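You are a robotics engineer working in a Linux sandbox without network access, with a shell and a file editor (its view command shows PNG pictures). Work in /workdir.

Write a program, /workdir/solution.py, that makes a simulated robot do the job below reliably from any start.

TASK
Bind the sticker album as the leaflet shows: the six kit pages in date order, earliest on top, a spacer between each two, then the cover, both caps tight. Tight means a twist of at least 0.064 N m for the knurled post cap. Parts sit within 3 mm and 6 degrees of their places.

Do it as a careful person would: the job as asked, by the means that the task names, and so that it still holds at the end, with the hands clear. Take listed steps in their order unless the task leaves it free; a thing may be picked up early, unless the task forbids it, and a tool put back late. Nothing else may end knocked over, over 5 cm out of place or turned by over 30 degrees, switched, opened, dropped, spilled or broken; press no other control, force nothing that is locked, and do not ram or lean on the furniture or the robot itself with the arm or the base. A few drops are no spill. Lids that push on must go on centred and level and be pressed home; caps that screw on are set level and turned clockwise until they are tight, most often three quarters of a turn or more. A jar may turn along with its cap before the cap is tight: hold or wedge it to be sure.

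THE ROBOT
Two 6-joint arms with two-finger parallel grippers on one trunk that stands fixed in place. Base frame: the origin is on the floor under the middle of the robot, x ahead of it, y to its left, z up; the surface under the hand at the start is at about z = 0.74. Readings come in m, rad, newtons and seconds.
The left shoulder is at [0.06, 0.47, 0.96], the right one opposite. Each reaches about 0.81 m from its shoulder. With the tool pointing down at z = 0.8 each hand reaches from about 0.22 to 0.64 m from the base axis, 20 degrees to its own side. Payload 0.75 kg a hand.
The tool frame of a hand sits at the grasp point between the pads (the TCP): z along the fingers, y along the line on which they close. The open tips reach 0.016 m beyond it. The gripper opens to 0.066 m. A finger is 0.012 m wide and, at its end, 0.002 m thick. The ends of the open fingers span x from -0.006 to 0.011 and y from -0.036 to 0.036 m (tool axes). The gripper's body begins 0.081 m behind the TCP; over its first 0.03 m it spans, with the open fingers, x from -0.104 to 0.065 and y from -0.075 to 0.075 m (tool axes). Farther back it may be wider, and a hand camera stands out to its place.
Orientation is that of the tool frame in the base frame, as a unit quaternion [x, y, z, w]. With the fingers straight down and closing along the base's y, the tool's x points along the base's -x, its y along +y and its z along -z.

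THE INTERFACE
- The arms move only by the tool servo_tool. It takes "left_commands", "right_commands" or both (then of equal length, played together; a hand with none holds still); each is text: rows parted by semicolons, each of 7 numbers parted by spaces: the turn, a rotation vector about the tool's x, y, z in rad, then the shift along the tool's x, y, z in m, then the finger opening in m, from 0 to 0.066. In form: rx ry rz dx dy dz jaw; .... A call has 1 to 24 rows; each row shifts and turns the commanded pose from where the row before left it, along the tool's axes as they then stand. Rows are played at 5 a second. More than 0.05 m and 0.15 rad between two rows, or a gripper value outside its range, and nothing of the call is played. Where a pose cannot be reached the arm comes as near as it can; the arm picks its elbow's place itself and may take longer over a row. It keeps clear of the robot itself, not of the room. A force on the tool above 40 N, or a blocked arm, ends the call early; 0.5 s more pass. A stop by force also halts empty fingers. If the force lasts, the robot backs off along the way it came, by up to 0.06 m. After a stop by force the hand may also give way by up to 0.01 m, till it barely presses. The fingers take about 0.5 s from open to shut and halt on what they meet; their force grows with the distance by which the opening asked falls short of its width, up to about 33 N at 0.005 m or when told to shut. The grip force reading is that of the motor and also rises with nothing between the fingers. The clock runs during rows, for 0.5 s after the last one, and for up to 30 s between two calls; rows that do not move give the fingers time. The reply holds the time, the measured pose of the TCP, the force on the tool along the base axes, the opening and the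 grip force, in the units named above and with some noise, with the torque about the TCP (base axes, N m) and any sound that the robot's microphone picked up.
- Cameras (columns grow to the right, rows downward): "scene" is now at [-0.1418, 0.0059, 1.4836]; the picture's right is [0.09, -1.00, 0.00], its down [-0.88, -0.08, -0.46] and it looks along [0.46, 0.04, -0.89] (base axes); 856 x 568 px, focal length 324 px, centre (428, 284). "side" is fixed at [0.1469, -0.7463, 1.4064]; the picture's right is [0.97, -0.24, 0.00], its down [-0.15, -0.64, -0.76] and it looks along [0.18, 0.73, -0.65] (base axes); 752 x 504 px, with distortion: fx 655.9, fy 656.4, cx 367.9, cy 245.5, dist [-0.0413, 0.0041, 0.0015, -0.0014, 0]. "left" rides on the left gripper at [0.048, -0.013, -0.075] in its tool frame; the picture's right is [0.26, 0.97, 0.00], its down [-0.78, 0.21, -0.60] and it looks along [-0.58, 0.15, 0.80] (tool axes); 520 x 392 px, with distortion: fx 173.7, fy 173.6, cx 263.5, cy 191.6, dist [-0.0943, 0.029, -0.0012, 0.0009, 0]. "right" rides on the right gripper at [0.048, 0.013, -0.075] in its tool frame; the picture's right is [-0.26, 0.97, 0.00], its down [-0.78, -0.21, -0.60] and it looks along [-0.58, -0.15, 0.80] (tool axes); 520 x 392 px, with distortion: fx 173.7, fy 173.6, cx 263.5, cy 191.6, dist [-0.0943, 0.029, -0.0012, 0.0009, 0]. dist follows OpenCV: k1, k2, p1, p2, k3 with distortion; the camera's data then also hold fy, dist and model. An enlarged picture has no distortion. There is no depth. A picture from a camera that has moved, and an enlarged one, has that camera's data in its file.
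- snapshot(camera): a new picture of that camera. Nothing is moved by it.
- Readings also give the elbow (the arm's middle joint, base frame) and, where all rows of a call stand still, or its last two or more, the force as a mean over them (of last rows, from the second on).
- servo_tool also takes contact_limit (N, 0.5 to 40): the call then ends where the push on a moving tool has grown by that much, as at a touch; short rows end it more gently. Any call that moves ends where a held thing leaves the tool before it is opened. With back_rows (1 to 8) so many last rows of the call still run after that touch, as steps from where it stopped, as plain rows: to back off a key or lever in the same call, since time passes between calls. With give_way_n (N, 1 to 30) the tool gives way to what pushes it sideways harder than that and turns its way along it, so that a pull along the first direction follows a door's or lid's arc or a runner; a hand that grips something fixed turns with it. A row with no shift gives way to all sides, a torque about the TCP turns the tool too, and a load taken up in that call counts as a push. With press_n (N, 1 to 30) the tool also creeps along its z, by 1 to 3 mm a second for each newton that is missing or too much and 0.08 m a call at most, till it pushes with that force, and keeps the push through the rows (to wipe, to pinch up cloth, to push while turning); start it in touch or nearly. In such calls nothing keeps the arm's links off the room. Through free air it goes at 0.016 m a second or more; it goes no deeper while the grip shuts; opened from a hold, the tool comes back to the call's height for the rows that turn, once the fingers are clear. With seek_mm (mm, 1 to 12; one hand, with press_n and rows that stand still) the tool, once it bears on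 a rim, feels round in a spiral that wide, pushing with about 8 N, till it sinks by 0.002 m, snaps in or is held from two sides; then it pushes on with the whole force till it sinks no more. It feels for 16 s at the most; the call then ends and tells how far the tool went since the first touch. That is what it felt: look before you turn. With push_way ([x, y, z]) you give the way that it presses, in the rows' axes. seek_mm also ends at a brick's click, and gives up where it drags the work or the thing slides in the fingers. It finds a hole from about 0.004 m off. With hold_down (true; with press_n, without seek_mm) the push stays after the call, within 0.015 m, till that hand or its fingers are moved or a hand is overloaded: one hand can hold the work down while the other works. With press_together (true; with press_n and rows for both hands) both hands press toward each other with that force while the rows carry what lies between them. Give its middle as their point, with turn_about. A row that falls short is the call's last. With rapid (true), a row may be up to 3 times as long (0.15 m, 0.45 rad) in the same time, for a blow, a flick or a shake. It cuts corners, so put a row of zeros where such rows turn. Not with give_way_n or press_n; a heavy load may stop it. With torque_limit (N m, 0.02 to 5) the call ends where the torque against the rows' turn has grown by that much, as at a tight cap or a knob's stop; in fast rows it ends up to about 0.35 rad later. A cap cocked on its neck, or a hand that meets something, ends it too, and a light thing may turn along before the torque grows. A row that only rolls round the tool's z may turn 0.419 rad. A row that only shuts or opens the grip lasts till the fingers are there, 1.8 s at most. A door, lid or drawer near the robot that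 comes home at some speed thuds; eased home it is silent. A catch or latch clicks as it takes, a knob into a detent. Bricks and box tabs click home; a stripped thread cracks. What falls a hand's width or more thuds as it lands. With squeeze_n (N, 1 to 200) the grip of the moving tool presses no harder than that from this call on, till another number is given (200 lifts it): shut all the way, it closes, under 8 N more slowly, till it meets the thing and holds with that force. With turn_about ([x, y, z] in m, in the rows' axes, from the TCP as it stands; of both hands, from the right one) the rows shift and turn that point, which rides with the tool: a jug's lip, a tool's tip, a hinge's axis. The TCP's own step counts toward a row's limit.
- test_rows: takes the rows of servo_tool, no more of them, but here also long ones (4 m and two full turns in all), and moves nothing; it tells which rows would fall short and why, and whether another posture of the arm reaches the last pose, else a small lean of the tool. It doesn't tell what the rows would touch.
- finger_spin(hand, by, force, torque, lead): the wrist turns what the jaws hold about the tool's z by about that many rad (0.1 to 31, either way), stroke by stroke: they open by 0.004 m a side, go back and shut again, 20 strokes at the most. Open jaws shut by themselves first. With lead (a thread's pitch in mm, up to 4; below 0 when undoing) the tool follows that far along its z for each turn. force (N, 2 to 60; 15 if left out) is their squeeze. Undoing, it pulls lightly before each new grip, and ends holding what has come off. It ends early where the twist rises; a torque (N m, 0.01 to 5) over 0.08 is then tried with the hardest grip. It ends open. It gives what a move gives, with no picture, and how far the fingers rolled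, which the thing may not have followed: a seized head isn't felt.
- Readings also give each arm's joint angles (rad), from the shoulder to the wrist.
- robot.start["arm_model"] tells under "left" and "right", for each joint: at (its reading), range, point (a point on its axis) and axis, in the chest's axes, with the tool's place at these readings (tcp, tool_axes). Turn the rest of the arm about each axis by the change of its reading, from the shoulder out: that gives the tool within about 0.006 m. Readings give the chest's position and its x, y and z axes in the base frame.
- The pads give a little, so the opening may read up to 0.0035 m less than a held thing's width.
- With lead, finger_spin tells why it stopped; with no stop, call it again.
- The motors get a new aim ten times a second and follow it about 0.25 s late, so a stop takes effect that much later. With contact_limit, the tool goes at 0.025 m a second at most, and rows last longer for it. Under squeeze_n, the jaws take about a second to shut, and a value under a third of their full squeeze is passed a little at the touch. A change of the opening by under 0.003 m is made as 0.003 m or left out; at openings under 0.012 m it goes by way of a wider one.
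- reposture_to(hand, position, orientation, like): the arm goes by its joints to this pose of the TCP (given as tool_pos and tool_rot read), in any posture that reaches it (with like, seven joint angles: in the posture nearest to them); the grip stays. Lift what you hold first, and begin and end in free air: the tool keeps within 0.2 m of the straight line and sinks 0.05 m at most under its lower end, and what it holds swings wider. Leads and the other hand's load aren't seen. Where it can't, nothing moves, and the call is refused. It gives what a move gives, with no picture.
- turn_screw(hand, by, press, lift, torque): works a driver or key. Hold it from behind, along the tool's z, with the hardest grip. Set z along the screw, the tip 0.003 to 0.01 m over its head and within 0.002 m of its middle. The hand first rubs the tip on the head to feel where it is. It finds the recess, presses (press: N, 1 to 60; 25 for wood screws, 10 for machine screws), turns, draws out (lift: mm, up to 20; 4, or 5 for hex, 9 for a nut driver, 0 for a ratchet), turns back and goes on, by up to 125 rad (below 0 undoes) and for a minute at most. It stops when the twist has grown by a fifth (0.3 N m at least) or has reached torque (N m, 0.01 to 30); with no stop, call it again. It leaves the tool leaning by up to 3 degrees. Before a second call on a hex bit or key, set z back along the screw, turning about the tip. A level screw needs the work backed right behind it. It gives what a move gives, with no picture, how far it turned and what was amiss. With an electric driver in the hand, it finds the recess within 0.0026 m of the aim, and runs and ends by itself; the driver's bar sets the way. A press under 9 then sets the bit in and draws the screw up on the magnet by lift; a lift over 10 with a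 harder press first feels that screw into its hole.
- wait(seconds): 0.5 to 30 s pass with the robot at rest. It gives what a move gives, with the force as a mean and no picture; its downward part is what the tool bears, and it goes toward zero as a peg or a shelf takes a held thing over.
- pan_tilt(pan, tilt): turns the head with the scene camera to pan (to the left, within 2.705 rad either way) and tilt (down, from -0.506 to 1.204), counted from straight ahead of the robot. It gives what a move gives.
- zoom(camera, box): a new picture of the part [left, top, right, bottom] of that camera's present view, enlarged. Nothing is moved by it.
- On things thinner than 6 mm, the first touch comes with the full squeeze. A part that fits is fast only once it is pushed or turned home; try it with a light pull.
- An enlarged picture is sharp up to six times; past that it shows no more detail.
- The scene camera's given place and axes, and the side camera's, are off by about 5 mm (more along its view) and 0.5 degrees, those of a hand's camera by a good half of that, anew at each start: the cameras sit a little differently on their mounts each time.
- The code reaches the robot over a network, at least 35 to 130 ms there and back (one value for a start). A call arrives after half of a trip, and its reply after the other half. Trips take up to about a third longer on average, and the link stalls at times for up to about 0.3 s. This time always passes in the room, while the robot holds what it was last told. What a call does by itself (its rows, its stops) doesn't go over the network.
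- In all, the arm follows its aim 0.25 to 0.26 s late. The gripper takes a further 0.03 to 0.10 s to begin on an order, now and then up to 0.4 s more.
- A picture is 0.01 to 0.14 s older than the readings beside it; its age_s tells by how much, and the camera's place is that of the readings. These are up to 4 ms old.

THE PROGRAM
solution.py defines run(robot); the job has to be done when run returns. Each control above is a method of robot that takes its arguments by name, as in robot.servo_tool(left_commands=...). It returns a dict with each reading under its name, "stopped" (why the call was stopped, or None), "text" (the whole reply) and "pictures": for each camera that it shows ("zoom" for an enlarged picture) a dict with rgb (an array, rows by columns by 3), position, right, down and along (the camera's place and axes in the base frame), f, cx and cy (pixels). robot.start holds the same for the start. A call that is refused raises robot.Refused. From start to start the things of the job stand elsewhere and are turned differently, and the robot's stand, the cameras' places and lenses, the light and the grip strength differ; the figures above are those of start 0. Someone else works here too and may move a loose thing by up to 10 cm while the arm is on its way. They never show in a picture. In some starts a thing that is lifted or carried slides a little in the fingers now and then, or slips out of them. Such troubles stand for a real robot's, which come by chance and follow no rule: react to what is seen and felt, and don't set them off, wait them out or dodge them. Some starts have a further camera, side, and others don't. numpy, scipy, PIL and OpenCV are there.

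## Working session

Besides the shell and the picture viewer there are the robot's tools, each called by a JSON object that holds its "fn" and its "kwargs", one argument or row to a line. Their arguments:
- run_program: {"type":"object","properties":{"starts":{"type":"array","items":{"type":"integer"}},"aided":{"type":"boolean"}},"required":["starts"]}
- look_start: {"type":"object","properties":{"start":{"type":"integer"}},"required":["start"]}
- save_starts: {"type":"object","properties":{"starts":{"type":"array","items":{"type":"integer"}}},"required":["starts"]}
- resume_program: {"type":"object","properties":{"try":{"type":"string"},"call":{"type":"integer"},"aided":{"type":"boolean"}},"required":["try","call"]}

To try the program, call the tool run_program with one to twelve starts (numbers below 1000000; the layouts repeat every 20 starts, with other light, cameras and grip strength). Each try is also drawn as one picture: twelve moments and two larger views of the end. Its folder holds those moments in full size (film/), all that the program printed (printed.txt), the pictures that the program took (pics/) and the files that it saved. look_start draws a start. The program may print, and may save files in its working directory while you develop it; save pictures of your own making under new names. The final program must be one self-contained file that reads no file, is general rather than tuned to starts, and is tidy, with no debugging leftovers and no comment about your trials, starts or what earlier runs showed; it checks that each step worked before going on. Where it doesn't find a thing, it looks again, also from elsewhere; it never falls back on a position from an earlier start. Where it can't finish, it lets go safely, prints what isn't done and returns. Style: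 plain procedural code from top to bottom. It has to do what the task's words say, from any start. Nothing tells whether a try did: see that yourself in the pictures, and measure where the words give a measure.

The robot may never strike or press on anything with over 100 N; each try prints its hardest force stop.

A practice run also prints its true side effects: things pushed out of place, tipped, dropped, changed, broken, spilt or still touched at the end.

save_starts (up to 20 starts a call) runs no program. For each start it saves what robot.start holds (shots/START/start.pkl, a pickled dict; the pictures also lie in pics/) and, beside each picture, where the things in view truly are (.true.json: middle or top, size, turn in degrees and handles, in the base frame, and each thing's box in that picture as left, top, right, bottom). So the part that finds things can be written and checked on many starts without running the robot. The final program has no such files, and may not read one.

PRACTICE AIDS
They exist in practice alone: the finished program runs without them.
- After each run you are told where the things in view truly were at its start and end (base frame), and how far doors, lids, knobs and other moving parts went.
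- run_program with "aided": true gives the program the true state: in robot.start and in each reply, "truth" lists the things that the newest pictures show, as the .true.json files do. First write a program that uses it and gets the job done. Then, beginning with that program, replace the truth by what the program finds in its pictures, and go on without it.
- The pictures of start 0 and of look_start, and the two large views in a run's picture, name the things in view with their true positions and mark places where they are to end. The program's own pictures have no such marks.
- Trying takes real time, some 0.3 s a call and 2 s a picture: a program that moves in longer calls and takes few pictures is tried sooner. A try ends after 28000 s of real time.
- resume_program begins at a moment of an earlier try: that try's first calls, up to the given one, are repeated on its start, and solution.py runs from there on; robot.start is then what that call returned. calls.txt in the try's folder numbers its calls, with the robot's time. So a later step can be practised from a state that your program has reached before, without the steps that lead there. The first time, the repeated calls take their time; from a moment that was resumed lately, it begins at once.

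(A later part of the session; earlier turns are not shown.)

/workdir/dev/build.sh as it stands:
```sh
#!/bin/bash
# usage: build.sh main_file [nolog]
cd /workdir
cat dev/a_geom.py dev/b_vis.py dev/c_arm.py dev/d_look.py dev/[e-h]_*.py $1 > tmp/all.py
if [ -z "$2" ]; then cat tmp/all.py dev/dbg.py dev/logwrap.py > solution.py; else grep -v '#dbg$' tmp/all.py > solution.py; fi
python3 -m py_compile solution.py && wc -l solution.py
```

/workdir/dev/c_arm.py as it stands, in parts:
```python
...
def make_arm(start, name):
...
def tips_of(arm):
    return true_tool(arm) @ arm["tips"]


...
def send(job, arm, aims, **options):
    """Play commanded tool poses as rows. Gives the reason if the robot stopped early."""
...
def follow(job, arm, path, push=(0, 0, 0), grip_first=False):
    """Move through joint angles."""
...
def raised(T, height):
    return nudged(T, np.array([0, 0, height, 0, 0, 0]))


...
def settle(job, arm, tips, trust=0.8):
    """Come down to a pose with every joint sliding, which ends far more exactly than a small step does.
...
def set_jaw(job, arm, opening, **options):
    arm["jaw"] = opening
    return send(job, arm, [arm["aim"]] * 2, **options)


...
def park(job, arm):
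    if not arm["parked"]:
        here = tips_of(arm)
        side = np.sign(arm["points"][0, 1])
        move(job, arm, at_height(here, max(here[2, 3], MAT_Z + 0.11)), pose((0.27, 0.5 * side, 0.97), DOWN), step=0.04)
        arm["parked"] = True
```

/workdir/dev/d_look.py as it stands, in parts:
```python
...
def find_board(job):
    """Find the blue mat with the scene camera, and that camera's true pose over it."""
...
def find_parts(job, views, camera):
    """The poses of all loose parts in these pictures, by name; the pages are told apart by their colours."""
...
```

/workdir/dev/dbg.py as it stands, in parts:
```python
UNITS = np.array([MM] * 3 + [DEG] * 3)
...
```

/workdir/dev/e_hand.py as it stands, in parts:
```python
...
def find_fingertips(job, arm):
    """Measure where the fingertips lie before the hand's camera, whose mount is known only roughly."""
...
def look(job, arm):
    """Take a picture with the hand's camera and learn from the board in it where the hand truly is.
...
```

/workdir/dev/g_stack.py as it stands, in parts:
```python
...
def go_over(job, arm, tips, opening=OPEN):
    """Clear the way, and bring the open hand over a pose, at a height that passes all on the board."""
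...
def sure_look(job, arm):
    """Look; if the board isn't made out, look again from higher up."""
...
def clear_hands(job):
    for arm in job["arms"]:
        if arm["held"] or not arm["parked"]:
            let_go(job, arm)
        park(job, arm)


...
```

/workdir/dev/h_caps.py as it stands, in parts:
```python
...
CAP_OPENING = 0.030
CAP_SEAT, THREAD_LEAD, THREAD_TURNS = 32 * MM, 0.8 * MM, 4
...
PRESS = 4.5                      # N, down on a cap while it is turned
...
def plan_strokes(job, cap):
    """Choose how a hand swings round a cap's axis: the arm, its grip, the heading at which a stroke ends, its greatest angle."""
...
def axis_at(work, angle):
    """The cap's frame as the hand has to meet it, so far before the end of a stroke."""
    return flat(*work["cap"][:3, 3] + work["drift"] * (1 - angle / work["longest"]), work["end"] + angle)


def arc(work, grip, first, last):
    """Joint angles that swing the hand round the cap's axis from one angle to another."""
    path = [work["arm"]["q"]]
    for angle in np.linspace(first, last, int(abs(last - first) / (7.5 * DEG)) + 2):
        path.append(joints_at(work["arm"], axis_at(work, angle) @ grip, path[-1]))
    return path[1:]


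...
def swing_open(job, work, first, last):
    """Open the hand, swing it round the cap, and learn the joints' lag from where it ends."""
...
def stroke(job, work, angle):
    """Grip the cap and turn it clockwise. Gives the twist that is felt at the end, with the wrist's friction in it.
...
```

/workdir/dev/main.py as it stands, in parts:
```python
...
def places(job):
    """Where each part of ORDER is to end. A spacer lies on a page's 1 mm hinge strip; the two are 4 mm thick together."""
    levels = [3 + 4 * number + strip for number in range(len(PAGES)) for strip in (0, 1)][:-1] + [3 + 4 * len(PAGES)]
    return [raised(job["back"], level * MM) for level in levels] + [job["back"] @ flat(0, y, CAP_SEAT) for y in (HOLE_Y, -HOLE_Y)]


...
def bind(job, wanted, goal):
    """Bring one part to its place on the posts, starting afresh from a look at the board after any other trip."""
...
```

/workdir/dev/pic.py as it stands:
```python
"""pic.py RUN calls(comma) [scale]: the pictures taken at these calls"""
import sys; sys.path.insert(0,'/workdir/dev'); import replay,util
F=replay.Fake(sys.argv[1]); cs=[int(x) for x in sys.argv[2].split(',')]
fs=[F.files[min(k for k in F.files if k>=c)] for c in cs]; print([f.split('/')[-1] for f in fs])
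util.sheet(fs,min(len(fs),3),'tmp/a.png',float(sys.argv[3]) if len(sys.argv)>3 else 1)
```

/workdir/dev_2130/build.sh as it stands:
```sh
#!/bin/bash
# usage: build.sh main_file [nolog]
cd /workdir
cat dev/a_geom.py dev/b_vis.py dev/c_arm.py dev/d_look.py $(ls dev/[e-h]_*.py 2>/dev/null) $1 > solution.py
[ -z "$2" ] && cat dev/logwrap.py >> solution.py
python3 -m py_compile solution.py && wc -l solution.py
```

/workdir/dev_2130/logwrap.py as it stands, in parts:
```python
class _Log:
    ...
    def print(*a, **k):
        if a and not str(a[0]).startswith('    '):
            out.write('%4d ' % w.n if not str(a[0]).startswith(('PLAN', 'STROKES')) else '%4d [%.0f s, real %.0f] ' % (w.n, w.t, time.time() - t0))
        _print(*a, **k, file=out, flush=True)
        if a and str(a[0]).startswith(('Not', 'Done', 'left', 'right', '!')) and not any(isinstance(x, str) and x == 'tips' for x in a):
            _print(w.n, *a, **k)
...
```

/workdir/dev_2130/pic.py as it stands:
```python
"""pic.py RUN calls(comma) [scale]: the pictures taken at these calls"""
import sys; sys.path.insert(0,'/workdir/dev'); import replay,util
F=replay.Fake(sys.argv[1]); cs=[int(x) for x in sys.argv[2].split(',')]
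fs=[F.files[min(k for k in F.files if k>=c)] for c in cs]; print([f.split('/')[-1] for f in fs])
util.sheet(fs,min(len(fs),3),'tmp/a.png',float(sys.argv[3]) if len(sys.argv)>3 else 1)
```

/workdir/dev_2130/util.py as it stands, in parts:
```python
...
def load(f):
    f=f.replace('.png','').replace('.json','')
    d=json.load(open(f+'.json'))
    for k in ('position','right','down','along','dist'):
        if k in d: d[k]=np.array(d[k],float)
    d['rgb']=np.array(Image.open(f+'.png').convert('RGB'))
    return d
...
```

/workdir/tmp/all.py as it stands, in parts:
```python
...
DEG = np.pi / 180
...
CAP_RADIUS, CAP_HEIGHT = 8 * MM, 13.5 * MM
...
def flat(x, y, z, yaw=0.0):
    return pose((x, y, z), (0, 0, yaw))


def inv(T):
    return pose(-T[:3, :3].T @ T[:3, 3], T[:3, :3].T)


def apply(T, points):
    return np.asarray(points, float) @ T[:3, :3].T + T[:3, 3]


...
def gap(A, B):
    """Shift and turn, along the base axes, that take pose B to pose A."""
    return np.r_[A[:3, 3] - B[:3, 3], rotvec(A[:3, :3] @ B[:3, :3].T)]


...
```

```bash
cd /workdir; cat > dev/slide.py <<'EOF'
"""slide.py RUN lo hi: per call, truth of board / cover / caps and the arm's reading"""
import pickle,sys,numpy as np
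run,lo,hi=sys.argv[1],int(sys.argv[2]),int(sys.argv[3])
st,L=pickle.load(open('/workdir/runs/%s/log.pkl'%run,'rb'))
b0=np.array([x for x in st['truth'] if 'back' in x['name']][0]['centre'])
for n,name,kw,r in L:
    if lo<=n<=hi and name=='servo_tool':
        k=[k for k in kw if 'commands' in k][0]; rows=kw[k].split(';'); arm=k.split('_')[0]
        out='%d rows %d jaw %.0f'%(n,len(rows),1000*float(rows[-1].split()[-1]))
        for x in r.get('truth') or []:
            if any(w in x['name'] for w in('board','front','cap','back')):
                out+=' | %s %s y%d t%d'%(x['name'].split()[1][:5],((np.array(x['centre'])-b0)*1000).round().astype(int).tolist(),x['yaw'],x['tilt'])
        print(out, '|', np.round(r[arm+'_contact_force']).astype(int).tolist())
EOF
python3 dev/slide.py 034_start38 976 1016; python3 dev/slide.py 034_start38 1040 1062;  python3 - <<'EOF'
import pickle
st,L=pickle.load(open('/workdir/runs/034_start38/log.pkl','rb'))
for n,name,kw,r in L:
    if n in (1113,1115): print(n,r['text'][:400])
EOF
```

```text
976 rows 8 jaw 30 | front [4, 0, 8] y-90 t0 | post [76, -18, 22] y27 t0 | post [76, 20, 19] y53 t0 | back [-3, 2, 0] y-90 t0 | board [-53, 45, -21] y-90 t0 | [-6, 4, 1]
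978 rows 8 jaw 30 | front [4, 1, 8] y-89 t0 | post [75, -17, 22] y27 t0 | post [75, 21, 19] y54 t0 | back [-4, 2, 0] y-90 t0 | board [-53, 45, -21] y-90 t0 | [-4, 6, 1]
979 rows 1 jaw 0 | front [4, 1, 8] y-89 t0 | post [75, -16, 22] y27 t0 | post [75, 21, 19] y54 t0 | back [-4, 2, 0] y-90 t0 | board [-53, 45, -21] y-90 t0 | [-3, 4, 1]
980 rows 8 jaw 0 | front [1, 4, 8] y-89 t0 | post [73, -14, 22] y-19 t0 | post [72, 24, 19] y54 t0 | back [-7, 4, 0] y-90 t0 | board [-57, 48, -21] y-90 t0 | [-6, 3, 8]
981 rows 1 jaw 0 | front [2, 2, 9] y-89 t2 | post [74, -16, 22] y-18 t2 | post [74, 22, 20] y54 t2 | back [-5, 3, 2] y-90 t2 | board [-57, 48, -21] y-90 t0 | [-13, 10, 8]
982 rows 8 jaw 30 | front [1, 3, 8] y-88 t0 | post [73, -14, 22] y-18 t0 | post [73, 24, 19] y54 t0 | back [-6, 4, 0] y-90 t0 | board [-57, 48, -21] y-90 t0 | [-4, 6, 1]
984 rows 1 jaw 0 | front [1, 1, 8] y-88 t1 | post [73, -15, 22] y-19 t1 | post [73, 23, 20] y54 t1 | back [-6, 4, 0] y-90 t1 | board [-57, 48, -21] y-90 t0 | [-4, 6, 3]
985 rows 8 jaw 0 | front [0, 3, 9] y-88 t1 | post [72, -14, 22] y-66 t1 | post [72, 24, 20] y54 t1 | back [-7, 5, 1] y-90 t1 | board [-58, 49, -21] y-90 t0 | [-9, 7, 11]
986 rows 1 jaw 0 | front [1, 1, 12] y-88 t4 | post [73, -16, 23] y-67 t4 | post [73, 23, 22] y54 t4 | back [-7, 4, 5] y-90 t4 | board [-58, 49, -21] y-90 t0 | [-10, 5, 7]
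987 rows 8 jaw 30 | front [-1, 8, 8] y-91 t0 | post [71, -12, 22] y-67 t0 | post [71, 26, 19] y54 t0 | back [-8, 6, 0] y-89 t0 | board [-58, 49, -21] y-90 t0 | [-4, 4, 1]
988 rows 1 jaw 0 | front [-1, 6, 8] y-91 t0 | post [71, -14, 22] y-67 t0 | post [71, 25, 19] y54 t0 | back [-8, 5, 0] y-90 t0 | board [-58, 49, -21] y-90 t0 | [-2, 4, 2]
989 rows 8 jaw 0 | front [-1, 7, 10] y-91 t2 | post [71, -13, 22] y-121 t2 | post [71, 25, 20] y54 t2 | back [-8, 6, 2] y-90 t2 | board [-60, 50, -21] y-89 t0 | [-11, 6, 11]
990 rows 1 jaw 0 | front [0, 5, 13] y-91 t4 | post [73, -15, 23] y-121 t4 | post [72, 24, 22] y54 t4 | back [-7, 5, 6] y-89 t4 | board [-59, 50, -21] y-89 t0 | [-7, 4, 6]
991 rows 8 jaw 30 | front [-1, 6, 8] y-89 t0 | post [70, -12, 22] y-121 t0 | post [70, 26, 19] y54 t0 | back [-9, 6, 0] y-90 t0 | board [-59, 50, -21] y-89 t0 | [-4, 6, 1]
993 rows 1 jaw 0 | front [-1, 6, 8] y-89 t0 | post [71, -12, 22] y-121 t0 | post [70, 26, 19] y54 t0 | back [-9, 6, 0] y-90 t0 | board [-59, 50, -21] y-89 t0 | [-6, 6, 1]
994 rows 8 jaw 0 | front [-2, 7, 8] y-89 t0 | post [70, -11, 22] y-169 t0 | post [69, 27, 19] y54 t0 | back [-10, 7, 0] y-90 t0 | board [-60, 50, -21] y-89 t0 | [-8, 4, 9]
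995 rows 1 jaw 0 | front [-1, 5, 11] y-89 t3 | post [71, -14, 22] y-169 t3 | post [71, 25, 21] y54 t3 | back [-8, 5, 3] y-89 t3 | board [-60, 50, -21] y-89 t0 | [-11, 5, 6]
996 rows 8 jaw 30 | front [-2, 9, 8] y-91 t0 | post [70, -11, 22] y-169 t0 | post [69, 27, 19] y54 t0 | back [-9, 7, 0] y-89 t0 | board [-60, 50, -21] y-89 t0 | [-5, 4, 3]
997 rows 1 jaw 0 | front [-2, 9, 8] y-91 t0 | post [70, -11, 22] y-169 t0 | post [70, 27, 19] y54 t0 | back [-9, 7, 0] y-89 t0 | board [-60, 50, -21] y-89 t0 | [-5, 6, 2]
998 rows 8 jaw 0 | front [-3, 10, 8] y-91 t0 | post [69, -11, 21] y146 t0 | post [69, 27, 19] y54 t0 | back [-10, 8, 0] y-90 t0 | board [-61, 51, -21] y-89 t0 | [-9, 6, 11]
999 rows 1 jaw 0 | front [-2, 8, 11] y-91 t3 | post [70, -13, 22] y146 t3 | post [70, 25, 21] y54 t3 | back [-9, 6, 3] y-89 t3 | board [-61, 51, -21] y-89 t0 | [-11, 8, 7]
1000 rows 8 jaw 30 | front [-3, 9, 8] y-90 t0 | post [69, -11, 22] y146 t0 | post [69, 27, 19] y54 t0 | back [-10, 7, 0] y-89 t0 | board [-61, 51, -21] y-89 t0 | [-5, 6, 2]
1002 rows 1 jaw 0 | front [-3, 9, 8] y-90 t0 | post [69, -11, 22] y146 t0 | post [69, 27, 19] y54 t0 | back [-10, 7, 0] y-89 t0 | board [-61, 51, -21] y-89 t0 | [-5, 5, 2]
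1003 rows 8 jaw 0 | front [-4, 10, 9] y-90 t1 | post [68, -10, 21] y99 t1 | post [68, 28, 20] y54 t1 | back [-11, 9, 1] y-90 t1 | board [-62, 52, -21] y-89 t0 | [-10, 7, 11]
1004 rows 1 jaw 0 | front [-3, 8, 11] y-90 t3 | post [69, -11, 22] y99 t3 | post [69, 27, 21] y54 t3 | back [-11, 7, 3] y-89 t3 | board [-62, 52, -21] y-89 t0 | [-13, 9, 9]
1005 rows 8 jaw 30 | front [-5, 11, 8] y-90 t0 | post [68, -9, 21] y99 t0 | post [67, 29, 19] y54 t0 | back [-12, 9, 0] y-89 t0 | board [-62, 52, -21] y-89 t0 | [-3, 4, 0]
1006 rows 1 jaw 0 | front [-5, 9, 8] y-90 t0 | post [68, -9, 22] y99 t1 | post [67, 29, 19] y54 t0 | back [-12, 9, 0] y-89 t0 | board [-62, 52, -21] y-89 t0 | [-5, 5, 1]
1007 rows 8 jaw 0 | front [-5, 10, 8] y-90 t0 | post [67, -9, 21] y55 t1 | post [66, 29, 19] y54 t0 | back [-12, 10, 0] y-89 t0 | board [-63, 53, -21] y-89 t0 | [-10, 7, 10]
1008 rows 1 jaw 0 | front [-5, 10, 8] y-91 t0 | post [67, -9, 21] y55 t1 | post [67, 29, 19] y54 t0 | back [-12, 9, 0] y-89 t0 | board [-63, 53, -21] y-89 t0 | [-2, 1, 14]
1009 rows 9 jaw 30 | front [-6, 11, 8] y-90 t0 | post [67, -8, 21] y55 t0 | post [66, 30, 19] y54 t0 | back [-13, 9, 0] y-89 t0 | board [-63, 53, -21] y-89 t0 | [-4, 5, 1]
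1011 rows 1 jaw 0 | front [-6, 11, 8] y-91 t0 | post [67, -9, 21] y56 t0 | post [66, 29, 19] y54 t0 | back [-13, 9, 0] y-89 t0 | board [-63, 53, -21] y-89 t0 | [-3, 4, 2]
1012 rows 8 jaw 0 | front [-7, 12, 9] y-91 t2 | post [66, -8, 21] y9 t2 | post [65, 30, 20] y54 t2 | back [-14, 11, 1] y-89 t2 | board [-65, 54, -21] y-89 t0 | [-10, 7, 11]
1013 rows 1 jaw 0 | front [-6, 11, 10] y-91 t2 | post [66, -9, 21] y9 t2 | post [66, 29, 20] y54 t2 | back [-13, 10, 2] y-89 t2 | board [-65, 54, -21] y-89 t0 | [-5, 4, 13]
1014 rows 8 jaw 30 | front [-7, 14, 8] y-90 t0 | post [65, -6, 21] y9 t0 | post [65, 32, 19] y54 t0 | back [-14, 11, 0] y-89 t0 | board [-65, 54, -21] y-89 t0 | [-4, 5, 2]
1015 rows 1 jaw 0 | front [-7, 12, 8] y-91 t0 | post [65, -8, 21] y9 t0 | post [65, 30, 19] y54 t0 | back [-14, 11, 0] y-89 t0 | board [-65, 54, -21] y-89 t0 | [-4, 5, 3]
1016 rows 8 jaw 0 | front [-8, 12, 10] y-90 t2 | post [65, -7, 21] y-35 t2 | post [64, 31, 20] y54 t2 | back [-15, 11, 2] y-89 t2 | board [-66, 55, -21] y-89 t0 | [-10, 7, 12]
1040 rows 1 jaw 0 | front [-13, 16, 13] y-89 t5 | post [59, -3, 21] y98 t5 | post [59, 35, 22] y55 t5 | back [-21, 16, 5] y-89 t5 | board [-73, 61, -21] y-89 t0 | [-12, 7, 7]
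1041 rows 8 jaw 30 | front [-15, 20, 8] y-90 t0 | post [57, 0, 21] y98 t0 | post [57, 38, 19] y55 t0 | back [-22, 18, 0] y-89 t0 | board [-73, 61, -21] y-89 t0 | [-4, 3, 2]
1042 rows 1 jaw 0 | front [-15, 20, 8] y-90 t0 | post [57, 0, 21] y98 t0 | post [57, 38, 19] y55 t0 | back [-22, 18, 0] y-89 t0 | board [-73, 61, -21] y-89 t0 | [-4, 5, 2]
1043 rows 8 jaw 0 | front [-16, 21, 9] y-90 t1 | post [57, 1, 21] y55 t1 | post [56, 39, 20] y55 t1 | back [-23, 19, 1] y-89 t1 | board [-74, 62, -21] y-89 t0 | [-8, 5, 9]
1044 rows 1 jaw 0 | front [-15, 19, 12] y-90 t4 | post [58, -1, 21] y56 t4 | post [57, 37, 22] y55 t4 | back [-22, 17, 4] y-89 t4 | board [-74, 62, -21] y-89 t0 | [-10, 5, 7]
1045 rows 8 jaw 30 | front [-16, 19, 8] y-89 t0 | post [56, 1, 21] y55 t0 | post [56, 39, 19] y55 t0 | back [-23, 19, 0] y-89 t0 | board [-74, 62, -21] y-89 t0 | [-3, 5, 1]
1047 rows 1 jaw 0 | front [-16, 19, 8] y-89 t1 | post [56, 1, 21] y55 t1 | post [56, 39, 19] y55 t1 | back [-23, 18, 0] y-89 t1 | board [-74, 62, -21] y-89 t0 | [-3, 4, 2]
1048 rows 8 jaw 0 | front [-17, 20, 9] y-89 t2 | post [55, 2, 20] y9 t2 | post [54, 40, 20] y55 t2 | back [-24, 20, 1] y-89 t2 | board [-76, 63, -21] y-89 t0 | [-10, 6, 11]
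1049 rows 1 jaw 0 | front [-16, 19, 11] y-89 t4 | post [56, 0, 21] y8 t4 | post [55, 38, 22] y55 t4 | back [-24, 19, 4] y-89 t4 | board [-76, 63, -21] y-89 t0 | [-10, 6, 7]
1050 rows 8 jaw 30 | front [-17, 23, 8] y-90 t0 | post [55, 3, 20] y8 t0 | post [54, 41, 19] y55 t0 | back [-24, 20, 0] y-89 t0 | board [-76, 63, -21] y-89 t0 | [-4, 5, 2]
1051 rows 1 jaw 0 | front [-17, 21, 8] y-90 t1 | post [55, 2, 21] y8 t1 | post [54, 40, 20] y55 t1 | back [-24, 20, 1] y-89 t1 | board [-76, 63, -21] y-89 t0 | [-3, 5, 2]
1052 rows 8 jaw 0 | front [-18, 22, 9] y-90 t1 | post [54, 3, 20] y-35 t1 | post [54, 41, 20] y55 t1 | back [-25, 21, 1] y-89 t1 | board [-77, 64, -21] y-89 t0 | [-8, 6, 10]
1053 rows 1 jaw 0 | front [-18, 21, 10] y-90 t2 | post [55, 2, 21] y-35 t2 | post [54, 40, 20] y55 t2 | back [-25, 20, 3] y-89 t2 | board [-77, 64, -21] y-89 t0 | [-11, 7, 8]
1054 rows 8 jaw 30 | front [-18, 21, 9] y-89 t1 | post [55, 4, 21] y-35 t1 | post [54, 42, 19] y55 t1 | back [-25, 21, 2] y-89 t1 | board [-77, 64, -21] y-89 t0 | [-4, 5, 1]
1056 rows 1 jaw 0 | front [-18, 20, 10] y-88 t2 | post [55, 3, 21] y-35 t2 | post [54, 41, 20] y55 t2 | back [-25, 20, 2] y-88 t2 | board [-77, 64, -21] y-89 t0 | [-3, 3, 2]
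1057 rows 8 jaw 0 | front [-19, 22, 8] y-89 t1 | post [53, 5, 20] y-81 t1 | post [52, 43, 19] y55 t1 | back [-27, 22, 0] y-89 t1 | board [-78, 65, -21] y-89 t0 | [-8, 6, 10]
1058 rows 1 jaw 0 | front [-19, 20, 11] y-88 t3 | post [54, 3, 21] y-82 t3 | post [53, 41, 21] y55 t3 | back [-26, 21, 3] y-89 t3 | board [-78, 65, -21] y-89 t0 | [-10, 6, 7]
1059 rows 8 jaw 30 | front [-20, 24, 8] y-89 t0 | post [52, 6, 20] y-81 t0 | post [51, 44, 19] y55 t0 | back [-27, 22, 0] y-88 t0 | board [-78, 65, -21] y-89 t0 | [-4, 4, 2]
1060 rows 1 jaw 0 | front [-20, 22, 8] y-89 t1 | post [53, 5, 20] y-81 t1 | post [52, 43, 19] y55 t1 | back [-27, 22, 0] y-88 t1 | board [-78, 65, -21] y-89 t0 | [-4, 5, 2]
1061 rows 8 jaw 0 | front [-22, 24, 9] y-89 t1 | post [51, 7, 20] y-125 t1 | post [51, 45, 19] y55 t1 | back [-28, 24, 1] y-89 t1 | board [-80, 66, -21] y-88 t0 | [-8, 6, 10]
1062 rows 1 jaw 0 | front [-20, 23, 12] y-89 t4 | post [53, 5, 21] y-125 t4 | post [52, 43, 21] y55 t4 | back [-27, 22, 5] y-88 t4 | board [-80, 66, -21] y-88 t0 | [-10, 6, 7]
1113 time: 1370.3
left_tool_pos: [0.5603, 0.0615, 0.8029]
left_tool_rot: [0.32, 0.852, -0.138, 0.39]
left_contact_force: [0.9, -1.0, -2.6]
left_torque: [0.0, 0.0, -0.01]
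left_gripper_width: 0.0296
left_grip_force: 0.0
left_joint angles: [0.679, 0.822, 0.0, 1.417, 0.318, 0.051, -0.349]
left_elbow: [0.2631, 0.3059, 1.12]
left hand out of reach, approached as far as the arm can: row 5 (row 5: the arm can'
1115 time: 1372.2
left_tool_pos: [0.5604, 0.0623, 0.8027]
left_tool_rot: [0.327, 0.852, -0.133, 0.388]
left_contact_force: [1.3, -0.5, 0.2]
left_torque: [-0.09, -0.18, 0.06]
left_gripper_width: 0.015
left_grip_force: 32.9
left_joint angles: [0.679, 0.822, 0.0, 1.415, 0.201, 0.061, -0.248]
left_elbow: [0.2622, 0.3061, 1.121]
left hand out of reach, approached as far as the arm can: row 1 (row 1: the arm
```

```bash
cd /workdir; python3 dev/pic.py 034_start38 977,983,992,1055 1.3
```

```text
['1036_left.png', '1042_left.png', '1051_left.png', '1115_left.png']
```

View /workdir/tmp/a.png

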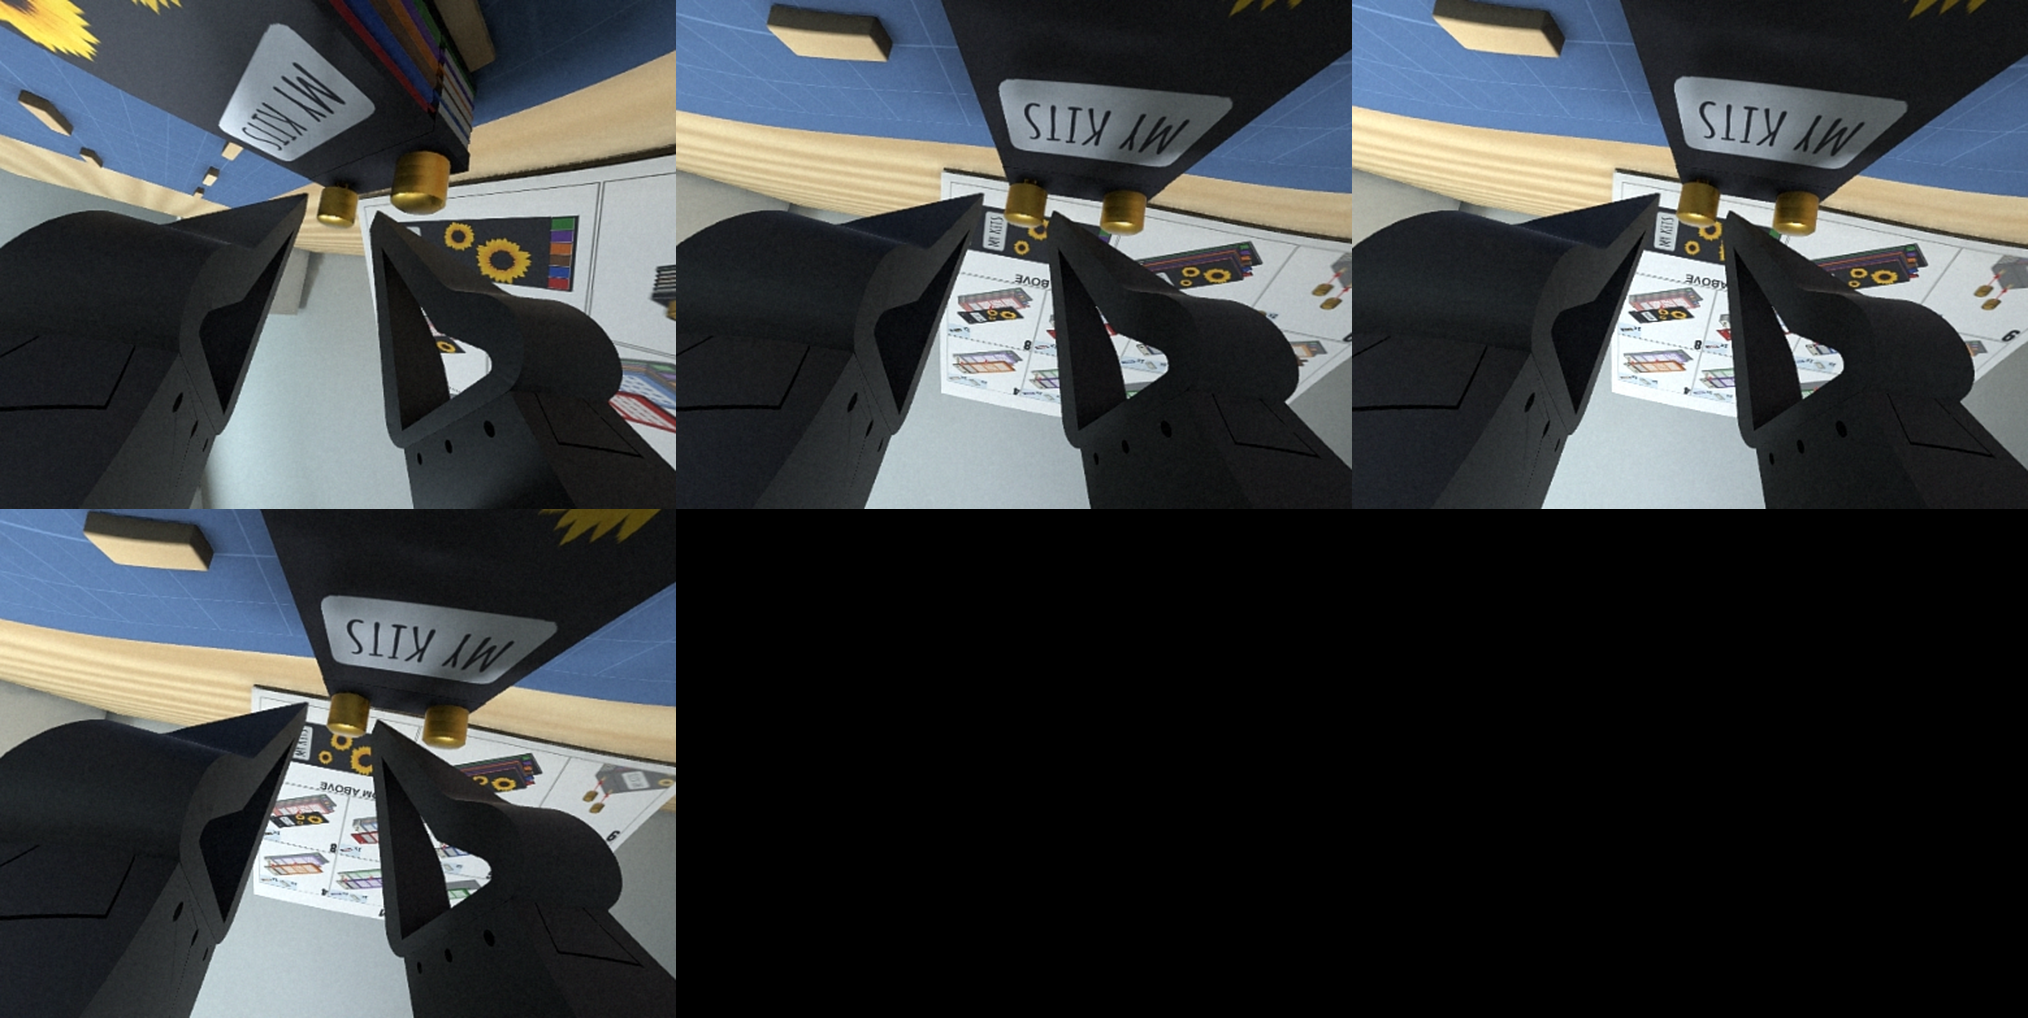

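```bash
cd /workdir; cat dev/an9.py; python3 dev/an9.py 034_start38 left 976 1000 | cut -c1-170; python3 dev/an9.py 034_start38 left 846 862 | cut -c1-170;  awk '$1>=846 && $1<=872' runs/034_start38/debug.txt | cut -c1-150 | grep -v "sd \["
```

```text
import sys,pickle; sys.path.insert(0,'dev')
import replay,util; globals().update(replay.load_code('solution.py'))
np.set_printoptions(linewidth=200,suppress=True,precision=0)
F=replay.Fake(sys.argv[1]); name=sys.argv[2]; lo,hi=(int(sys.argv[3]),int(sys.argv[4])) if len(sys.argv)>3 else (0,9999)
arm=make_arm(F.start,name); aim=arm['aim']; qc=arm['q']
def f(v): return ' '.join('%4d'%round(x) for x in v)
for n,call,kw,r in F.L:
    if call=='servo_tool' and name+'_commands' in kw:
        rows=[[float(x) for x in row.split()] for row in kw[name+'_commands'].split(';')]
        Q=[qc]
        for row in rows: aim=aim@pose(row[3:6],row[:3]); Q.append(joints_for(arm,aim,Q[-1]))
        q0=arm['q']; note_readings(arm,r); qc=Q[-1]
        if lo<=n<=hi: print('%3d %2d rows | last row'%(n,len(rows)),f((Q[-1]-Q[-2])*1e3),'| dq',f((arm['q']-q0)*1e3),'| q-cmd',f((arm['q']-qc)*1e3),'| F',f(arm['force']), 'z %.0f'%(arm['read'][2,3]*1e3), r['stopped'][:30] if r['stopped'] else '')
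        if r['stopped']: aim=arm['read']; qc=arm['q']
976  8 rows | last row  -27    6    0   43   14  -84 | dq -197   -1   50 1375 -124 -1910 | q-cmd 1077  787  771  341 -1523 -754 | F   -6    4    1 z 804 
978  8 rows | last row   32   -1    0  -45    0   79 | dq  205   30  -53 -1441   76 1970 | q-cmd 1134  831  718 -840 -1472 1056 | F   -4    6    1 z 807 
979  1 rows | last row   17    0    0  -17   -1   64 | dq    1    0    0   -6    1    4 | q-cmd 1118  831  718 -829 -1470  996 | F   -3    4    1 z 808 
980  8 rows | last row  -27    6    0   44   14  -86 | dq -209  -35   66 1488  -67 -2034 | q-cmd 1075  781  783  380 -1559 -775 | F   -6    3    8 z 804 
981  1 rows | last row  -12    4    0   10    8  -69 | dq    3   10  -18  -11    0   18 | q-cmd 1089  786  765  358 -1566 -688 | F  -13   10    8 z 804 
982  8 rows | last row   33   -1    0  -45   -4   85 | dq  206   26  -50 -1456   70 1991 | q-cmd 1136  830  715 -825 -1480 1055 | F   -4    6    1 z 807 
984  1 rows | last row   17    0    0  -17   -3   69 | dq    0    1   -3  -10    3   18 | q-cmd 1118  832  713 -818 -1474 1004 | F   -4    6    3 z 807 
985  8 rows | last row  -26    6    0   43   13  -85 | dq -205  -23   36 1434  -51 -1969 | q-cmd 1076  793  748  340 -1542 -718 | F   -9    7   11 z 804 
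986  1 rows | last row  -12    4    0   10    7  -68 | dq    1    5   -6   15   -9  -12 | q-cmd 1088  795  742  345 -1557 -661 | F  -10    5    7 z 805 
987  8 rows | last row   33   -1    0  -45   -3   85 | dq  206    0    4 -1458   52 1999 | q-cmd 1138  817  746 -843 -1490 1088 | F   -4    4    1 z 807 
988  1 rows | last row   18    0    0  -17   -3   69 | dq    0    4   -6   -2    6    3 | q-cmd 1121  821  740 -828 -1480 1022 | F   -2    4    2 z 806 
989  8 rows | last row  -27    6    0   43   13  -86 | dq -208  -24   38 1455  -62 -1999 | q-cmd 1076  781  778  352 -1561 -728 | F  -11    6   11 z 804 
990  1 rows | last row  -12    4    0   10    7  -69 | dq    2    4   -5    7  -11    1 | q-cmd 1090  782  773  349 -1579 -658 | F   -7    4    6 z 804 
991  8 rows | last row   33   -1    0  -45   -4   85 | dq  203   16  -27 -1453   64 1989 | q-cmd 1136  817  746 -837 -1493 1082 | F   -4    6    1 z 806 
993  1 rows | last row   18    0    0  -17   -3   69 | dq    1    5  -12   -2   14    0 | q-cmd 1119  823  734 -822 -1476 1013 | F   -6    6    1 z 807 
994  8 rows | last row  -26    6    0   43   13  -85 | dq -203  -28   47 1431  -70 -1978 | q-cmd 1078  779  781  337 -1567 -715 | F   -8    4    9 z 804 
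995  1 rows | last row  -12    4    0   10    6  -68 | dq    2    7  -10    7  -10    3 | q-cmd 1092  782  771  334 -1583 -643 | F  -11    5    6 z 804 
996  8 rows | last row   33   -1    0  -45   -4   86 | dq  202    0    9 -1468   56 2010 | q-cmd 1139  804  780 -867 -1507 1118 | F   -5    4    3 z 806 
997  1 rows | last row   18    0    0  -17   -3   70 | dq    2    5  -11   -5   14    6 | q-cmd 1123  810  769 -856 -1490 1055 | F   -5    6    2 z 806 
998  8 rows | last row  -27    6    0   44   13  -85 | dq -209  -27   46 1503  -77 -2058 | q-cmd 1077  767  815  373 -1581 -758 | F   -9    6   11 z 803 
999  1 rows | last row  -12    4    0   10    6  -68 | dq    3    5   -7    2  -11    3 | q-cmd 1091  768  808  365 -1597 -686 | F  -11    8    7 z 804 
1000  8 rows | last row   33   -1    0  -45   -3   85 | dq  205   16  -25 -1503   74 2050 | q-cmd 1139  803  783 -870 -1506 1118 | F   -5    6    2 z 806 
847  1 rows | last row   17    0    0  -16   -2   82 | dq    1    2   -4   -5    6    6 | q-cmd 1073  794  734 -764 -1365  988 | F   -6    5    2 z 808 
848 10 rows | last row  -25    7    0   40   23 -104 | dq -261  -38   77 1465  -80 -2227 | q-cmd 1026  735  811  337 -1463 -775 | F    1    1    5 z 804 
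849  1 rows | last row  -11    5    0    5   19  -85 | dq    2    6  -12   -9    2   11 | q-cmd 1040  736  799  323 -1480 -679 | F   -7    5    5 z 804 
850 10 rows | last row   32    0    0  -43   -4  104 | dq  255   38  -74 -1448   77 2213 | q-cmd 1087  798  725 -772 -1372 1066 | F   -4    5    2 z 807 
851  1 rows | last row   17    0    0  -16   -2   82 | dq    2    6  -12    0   11   -2 | q-cmd 1072  804  714 -756 -1358  981 | F   -5    5    2 z 807 
852 10 rows | last row  -25    7    0   40   22 -103 | dq -253  -41   80 1433  -90 -2184 | q-cmd 1026  743  794  317 -1461 -747 | F    1    1    4 z 803 
853  1 rows | last row  -12    5    0    7   20  -83 | dq    2    3   -4    1   -2    0 | q-cmd 1040  741  790  311 -1482 -665 | F    1    0    2 z 803 
854 10 rows | last row   32    0    0  -43   -3  104 | dq  251   32  -65 -1433   84 2186 | q-cmd 1088  798  725 -771 -1369 1064 | F   -5    5    0 z 807 
856  1 rows | last row   17    0    0  -16   -2   82 | dq    1    6  -14    2   12   -4 | q-cmd 1073  804  711 -753 -1354  978 | F   -4    6    1 z 807 
857 10 rows | last row  -25    7    0   40   22 -103 | dq -255  -37   75 1435  -83 -2186 | q-cmd 1024  748  786  323 -1450 -752 | F    0    2    6 z 803 
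858  1 rows | last row  -15    2    0    6   17  -87 | dq    4   -3    4  -10  -10   15 | q-cmd 1043  743  790  307 -1477 -650 | F    6   -2    3 z 803 
859 10 rows | last row   31    0    0  -43   -3  103 | dq  248   38  -77 -1409   84 2154 | q-cmd 1086  803  713 -754 -1366 1042 | F   -5    4    1 z 806 
860  1 rows | last row   17    0    0  -16   -2   82 | dq    2    6  -11   -3   13    8 | q-cmd 1072  809  702 -741 -1351  968 | F   -6    6    1 z 806 
861 10 rows | last row  -25    7    0   39   22 -104 | dq -249  -41   80 1398  -90 -2147 | q-cmd 1027  747  783  302 -1460 -723 | F    1    1    4 z 803 
862  1 rows | last row  -12    5    0    7   19  -83 | dq    0    3   -5    3    0    0 | q-cmd 1040  746  778  298 -1479 -640 | F   -4    3    5 z 802 
 847   shut [-1.5 -0.1  1.2  0.3 -0.3 -0.1] [-5.8  4.7  2.1] [-0.12 -0.04 -0.06] 15.0
 848   turned [-1.2  1.3 -0.3  0.1  0.  -0.9] [1.1 1.1 5.3] [-0.01 -0.26  0.1 ] 14.8
 849 stroke 3.67 turns left [-0.01  0.01] [-0.79 -0.89  0.  ]
 850   open [ 0.2  0.6  0.  -0.  -0.2  0.1] [-4.   4.6  1.5] [-0.09 -0.01 -0.02] 29.8
 851   shut [ 0.4  0.5 -0.   0.2 -0.2  0.4] [-4.8  4.7  2.1] [ 0.04 -0.05 -0.03] 14.8
 852   turned [-1.2  0.8 -0.2  0.2  0.3 -0.7] [1.4 0.7 3.8] [ 0.01 -0.28  0.11] 14.8
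 853 stroke 3.50 turns left [-0.02  0.    0.01] [-0.79 -0.89  0.  ]
 854   open [-0.5  0.7  0.   0.1 -0.1  0.2] [-4.8  4.9  0.2] [-0.04 -0.02 -0.05] 29.8
 856   shut [ 0.4 -0.1  0.2  0.4 -0.2  0.3] [-4.1  5.5  0.6] [ 0.01 -0.04 -0.06] 14.6
 857   turned [-1.8  0.5 -0.7  0.   0.5 -1.1] [-0.5  1.8  5.6] [ 0.05 -0.26  0.09] 14.6
 858 stroke 3.33 turns left [ 0.01  0.01 -0.01] [-0.48 -1.51  0.  ]
 859   open [ 0.5 -0.6 -0.4  0.1  0.2 -0.2] [-5.   4.1  1.3] [-0.05  0.   -0.03] 29.6
 860   shut [ 0.7  0.  -0.6  0.2  0.2  0.5] [-5.5  6.4  1.1] [-0.08 -0.02 -0.07] 15.0
 861   turned [-2.   0.4 -0.4  0.3  0.4 -0.6] [1.1 0.8 4.4] [ 0.03 -0.26  0.1 ] 15.0
 862 stroke 3.17 turns left [ 0.01 -0.01  0.  ] [-0.48 -1.51  0.  ]
 863   open [ 0.1 -0.5 -0.6  0.1 -0.2  0.1] [-4.6  5.3  2. ] [-0.09 -0.02 -0.06] 29.8
 865   shut [ 0.8 -0.5 -0.6  0.  -0.3  0.1] [-3.8  3.7  0.5] [ 0.05  0.01 -0.05] 14.8
 866   turned [-2.1  0.6 -0.5  0.1  0.4 -0.9] [0.2 2.  5.3] [ 0.05 -0.27  0.04] 14.8
 867 stroke 3.00 turns left [-0.01  0.01 -0.06] [-0.16 -1.67  0.  ]
 868   open [ 0.2  0.4 -0.2 -0.   0.3 -0.1] [-4.1  4.6  1.3] [-0.07  0.   -0.03] 29.8
 869   shut [ 0.3  0.2 -0.1  0.2  0.2  0.2] [-6.   5.4  1.7] [ 0.06 -0.05 -0.06] 14.6
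 870   turned [-2.1  0.6 -0.2 -0.   0.3 -0.5] [0.1 2.  4.9] [ 0.03 -0.21  0.07] 14.6
 871 stroke 2.83 turns left [ 0.01 -0.05 -0.02] [-0.16 -1.67  0.  ]
 872   open [-0.4  0.4  0.2 -0.2  0.1  0. ] [-3.8  5.6  0.6] [-0.04 -0.02  0.01] 29.6
```

```bash
cd /workdir; cat > dev/exp17.py <<'EOF'


def truth_line(job):
    out = ""
    for x in job["robot"].truth or []:
        if "board" in x["name"] or "back" in x["name"]:
            out += " %s %s y%d t%d" % (x["name"].split()[1], (np.array(x["centre"]) * 1000).round().astype(int).tolist(), x["yaw"], x["tilt"])
    return out


def rowwise(job, work, grip, first, last, push, what):
    arm = work["arm"]
    path = arc(work, grip, first, last)
    for angle, q in zip(np.linspace(first, last, len(path)), path):
        follow(job, arm, [q], push)
        print("  row", what, "%3.0f" % (angle / DEG), "way", arm["way"].round(1), "dq", ((arm["q"] - q) * 1000).round(), "tips", (gap(tips_of(arm), axis_at(work, angle) @ grip) / UNITS).round(1), arm["force"], truth_line(job))
    return path


def run(robot):
    job = {"robot": robot, "arms": [make_arm(robot.start, name) for name in ("left", "right")],
           "bound": {}, "parts": {}, "risers": [], "wide": {}}
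    for arm in job["arms"]:
        park(job, arm)
        find_fingertips(job, arm)
    views = find_board(job)
    job["parts"] = find_parts(job, views, job["scene"])
    seat = places(job)[-1 if job["board"][1, 3] > 0 else -2]
    bind(job, "cap", seat)
    job["bound"]["spacer fake"] = places(job)[-3] @ flat(-0.5, 0, 0)
    work = plan_strokes(job, raised(seat, THREAD_TURNS * THREAD_LEAD))
    arm, longest = work["arm"], work["longest"]
    work["drift"] = np.zeros(3)
    start = axis_at(work, longest) @ work["grip"]
    go_over(job, arm, start, CAP_OPENING)
    for clearance in (0.012, 0.0):
        sure_look(job, arm)
        settle(job, arm, raised(start, clearance))
    look(job, arm)
    swing_open(job, work, longest, 0)
    look(job, arm)
    toward = apply(job["back"], (-0.018, 0.005, 0)) - work["cap"][:3, 3] - (0, 0, CAP_HEIGHT / 2)
    push = PRESS * toward / -toward[2]
    for number in range(2):
        swing_open(job, work, 0, longest)
        look(job, arm)
        print("before", truth_line(job))
        stroke(job, work, longest)
        print("after", truth_line(job), "lag", (arm["lag"] * 1000).round().tolist())
    for share in (1, 0.4):
        arm["jaw"] = CAP_OPENING
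        send(job, arm, [arm["aim"]])
        rowwise(job, work, work["grip"], 0, longest, np.zeros(3), "open")
        look(job, arm)
        if share == 1:
            rowwise(job, work, work["grip"], longest, 0, np.zeros(3), "free")
            swing_open(job, work, 0, longest)
        arm["jaw"] = 0.0
        send(job, arm, [arm["aim"]], squeeze_n=200)
        held = inv(axis_at(work, longest)) @ tips_of(arm)
        held[1, 3] = 0
        rowwise(job, work, held, longest, 0, push * share, "shut")
    set_jaw(job, arm, CAP_OPENING)
    clear_hands(job)
EOF
cat dev/main.py dev/exp17.py > tmp/m.py; dev/build.sh tmp/m.py
```

```text
1721 solution.py
```

{"fn": "run_program", "kwargs": {
  "starts": [38,35],
  "aided": true
}}

```text
start 38: the program ran to its end; ended at 144 s after 149 calls; force stops 0; side effects: none; picture: runs/035_start38/film.png
truly, at the start (base frame, m): green winter kit page middle [0.541, 0.3, 0.759], turned -90.0 degrees; spacer strip middle [0.39, 0.38, 0.758], turned -90.0 degrees; purple moon kit page middle [0.541, -0.14, 0.759], turned -90.0 degrees; spacer strip middle [0.39, 0.29, 0.758], turned -90.0 degrees; orange pumpkin kit page middle [0.541, 0.124, 0.759], turned -90.0 degrees; spacer strip middle [0.39, 0.2, 0.758], turned -90.0 degrees; brown acorn kit page middle [0.541, 0.388, 0.759], turned -90.0 degrees; spacer strip middle [0.39, -0.13, 0.758], turned -90.0 degrees; blue school kit page middle [0.541, -0.228, 0.759], turned -90.0 degrees; spacer strip middle [0.39, -0.22, 0.758], turned -90.0 degrees; red apple kit page middle [0.541, 0.212, 0.759], turned -90.0 degrees; album front cover middle [0.547, -0.052, 0.757], turned -90.0 degrees; knurled post cap middle [0.385, 0.071, 0.756], turned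 90.0 degrees; knurled post cap middle [0.385, 0.001, 0.756], turned 90.0 degrees; album board middle [0.49, 0.08, 0.748], turned -90.0 degrees; album back cover middle [0.54, 0.036, 0.769], turned -90.0 degrees
truly, at the end (base frame, m): green winter kit page middle [0.539, 0.302, 0.759], turned -90.0 degrees; spacer strip middle [0.387, 0.382, 0.758], turned -90.0 degrees; purple moon kit page middle [0.539, -0.138, 0.759], turned -90.0 degrees; spacer strip middle [0.388, 0.292, 0.758], turned -90.0 degrees; orange pumpkin kit page middle [0.539, 0.126, 0.759], turned -90.0 degrees; spacer strip middle [0.388, 0.202, 0.758], turned -90.0 degrees; brown acorn kit page middle [0.539, 0.39, 0.759], turned -90.0 degrees; spacer strip middle [0.388, -0.128, 0.758], turned -90.0 degrees; blue school kit page middle [0.54, -0.226, 0.759], turned -90.0 degrees; spacer strip middle [0.389, -0.218, 0.758], turned -90.0 degrees; red apple kit page middle [0.539, 0.214, 0.759], turned -90.0 degrees; album front cover middle [0.545, -0.05, 0.757], turned -90.0 degrees; knurled post cap middle [0.383, 0.073, 0.756], turned 90.0 degrees; knurled post cap middle [0.616, 0.02, 0.791], turned -126.0 degrees

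start 35: the program ran to its end; ended at 169 s after 171 calls; force stops 0; side effects: none; picture: runs/035_start35/film.png
truly, at the start (base frame, m): green winter kit page middle [0.541, 0.15, 0.759], turned -90.0 degrees; spacer strip middle [0.39, 0.23, 0.758], turned -90.0 degrees; purple moon kit page middle [0.541, -0.29, 0.759], turned -90.0 degrees; spacer strip middle [0.39, 0.14, 0.758], turned -90.0 degrees; orange pumpkin kit page middle [0.541, -0.026, 0.759], turned -90.0 degrees; spacer strip middle [0.39, 0.05, 0.758], turned -90.0 degrees; brown acorn kit page middle [0.541, 0.238, 0.759], turned -90.0 degrees; spacer strip middle [0.39, -0.28, 0.758], turned -90.0 degrees; blue school kit page middle [0.541, -0.378, 0.759], turned -90.0 degrees; spacer strip middle [0.39, -0.37, 0.758], turned -90.0 degrees; red apple kit page middle [0.541, 0.062, 0.759], turned -90.0 degrees; album front cover middle [0.547, -0.202, 0.757], turned -90.0 degrees; knurled post cap middle [0.399, -0.094, 0.756], turned -103.0 degrees; knurled post cap middle [0.385, -0.149, 0.756], turned 90.0 degrees; album board middle [0.49, -0.07, 0.748], turned -90.0 degrees; album back cover middle [0.54, -0.114, 0.769], turned -90.0 degrees
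truly, at the end (base frame, m): green winter kit page middle [0.54, 0.15, 0.759], turned -90.0 degrees; spacer strip middle [0.389, 0.23, 0.758], turned -90.0 degrees; purple moon kit page middle [0.54, -0.29, 0.759], turned -90.0 degrees; spacer strip middle [0.389, 0.14, 0.758], turned -90.0 degrees; orange pumpkin kit page middle [0.54, -0.026, 0.759], turned -90.0 degrees; spacer strip middle [0.389, 0.05, 0.758], turned -90.0 degrees; brown acorn kit page middle [0.54, 0.238, 0.759], turned -90.0 degrees; spacer strip middle [0.389, -0.28, 0.758], turned -90.0 degrees; blue school kit page middle [0.54, -0.378, 0.759], turned -90.0 degrees; spacer strip middle [0.389, -0.37, 0.758], turned -90.0 degrees; red apple kit page middle [0.54, 0.062, 0.759], turned -90.0 degrees; album front cover middle [0.546, -0.202, 0.757], turned -90.0 degrees; knurled post cap middle [0.618, -0.096, 0.79], turned -37.0 degrees; knurled post cap middle [0.384, -0.149, 0.756], turned 90.0 degrees
```

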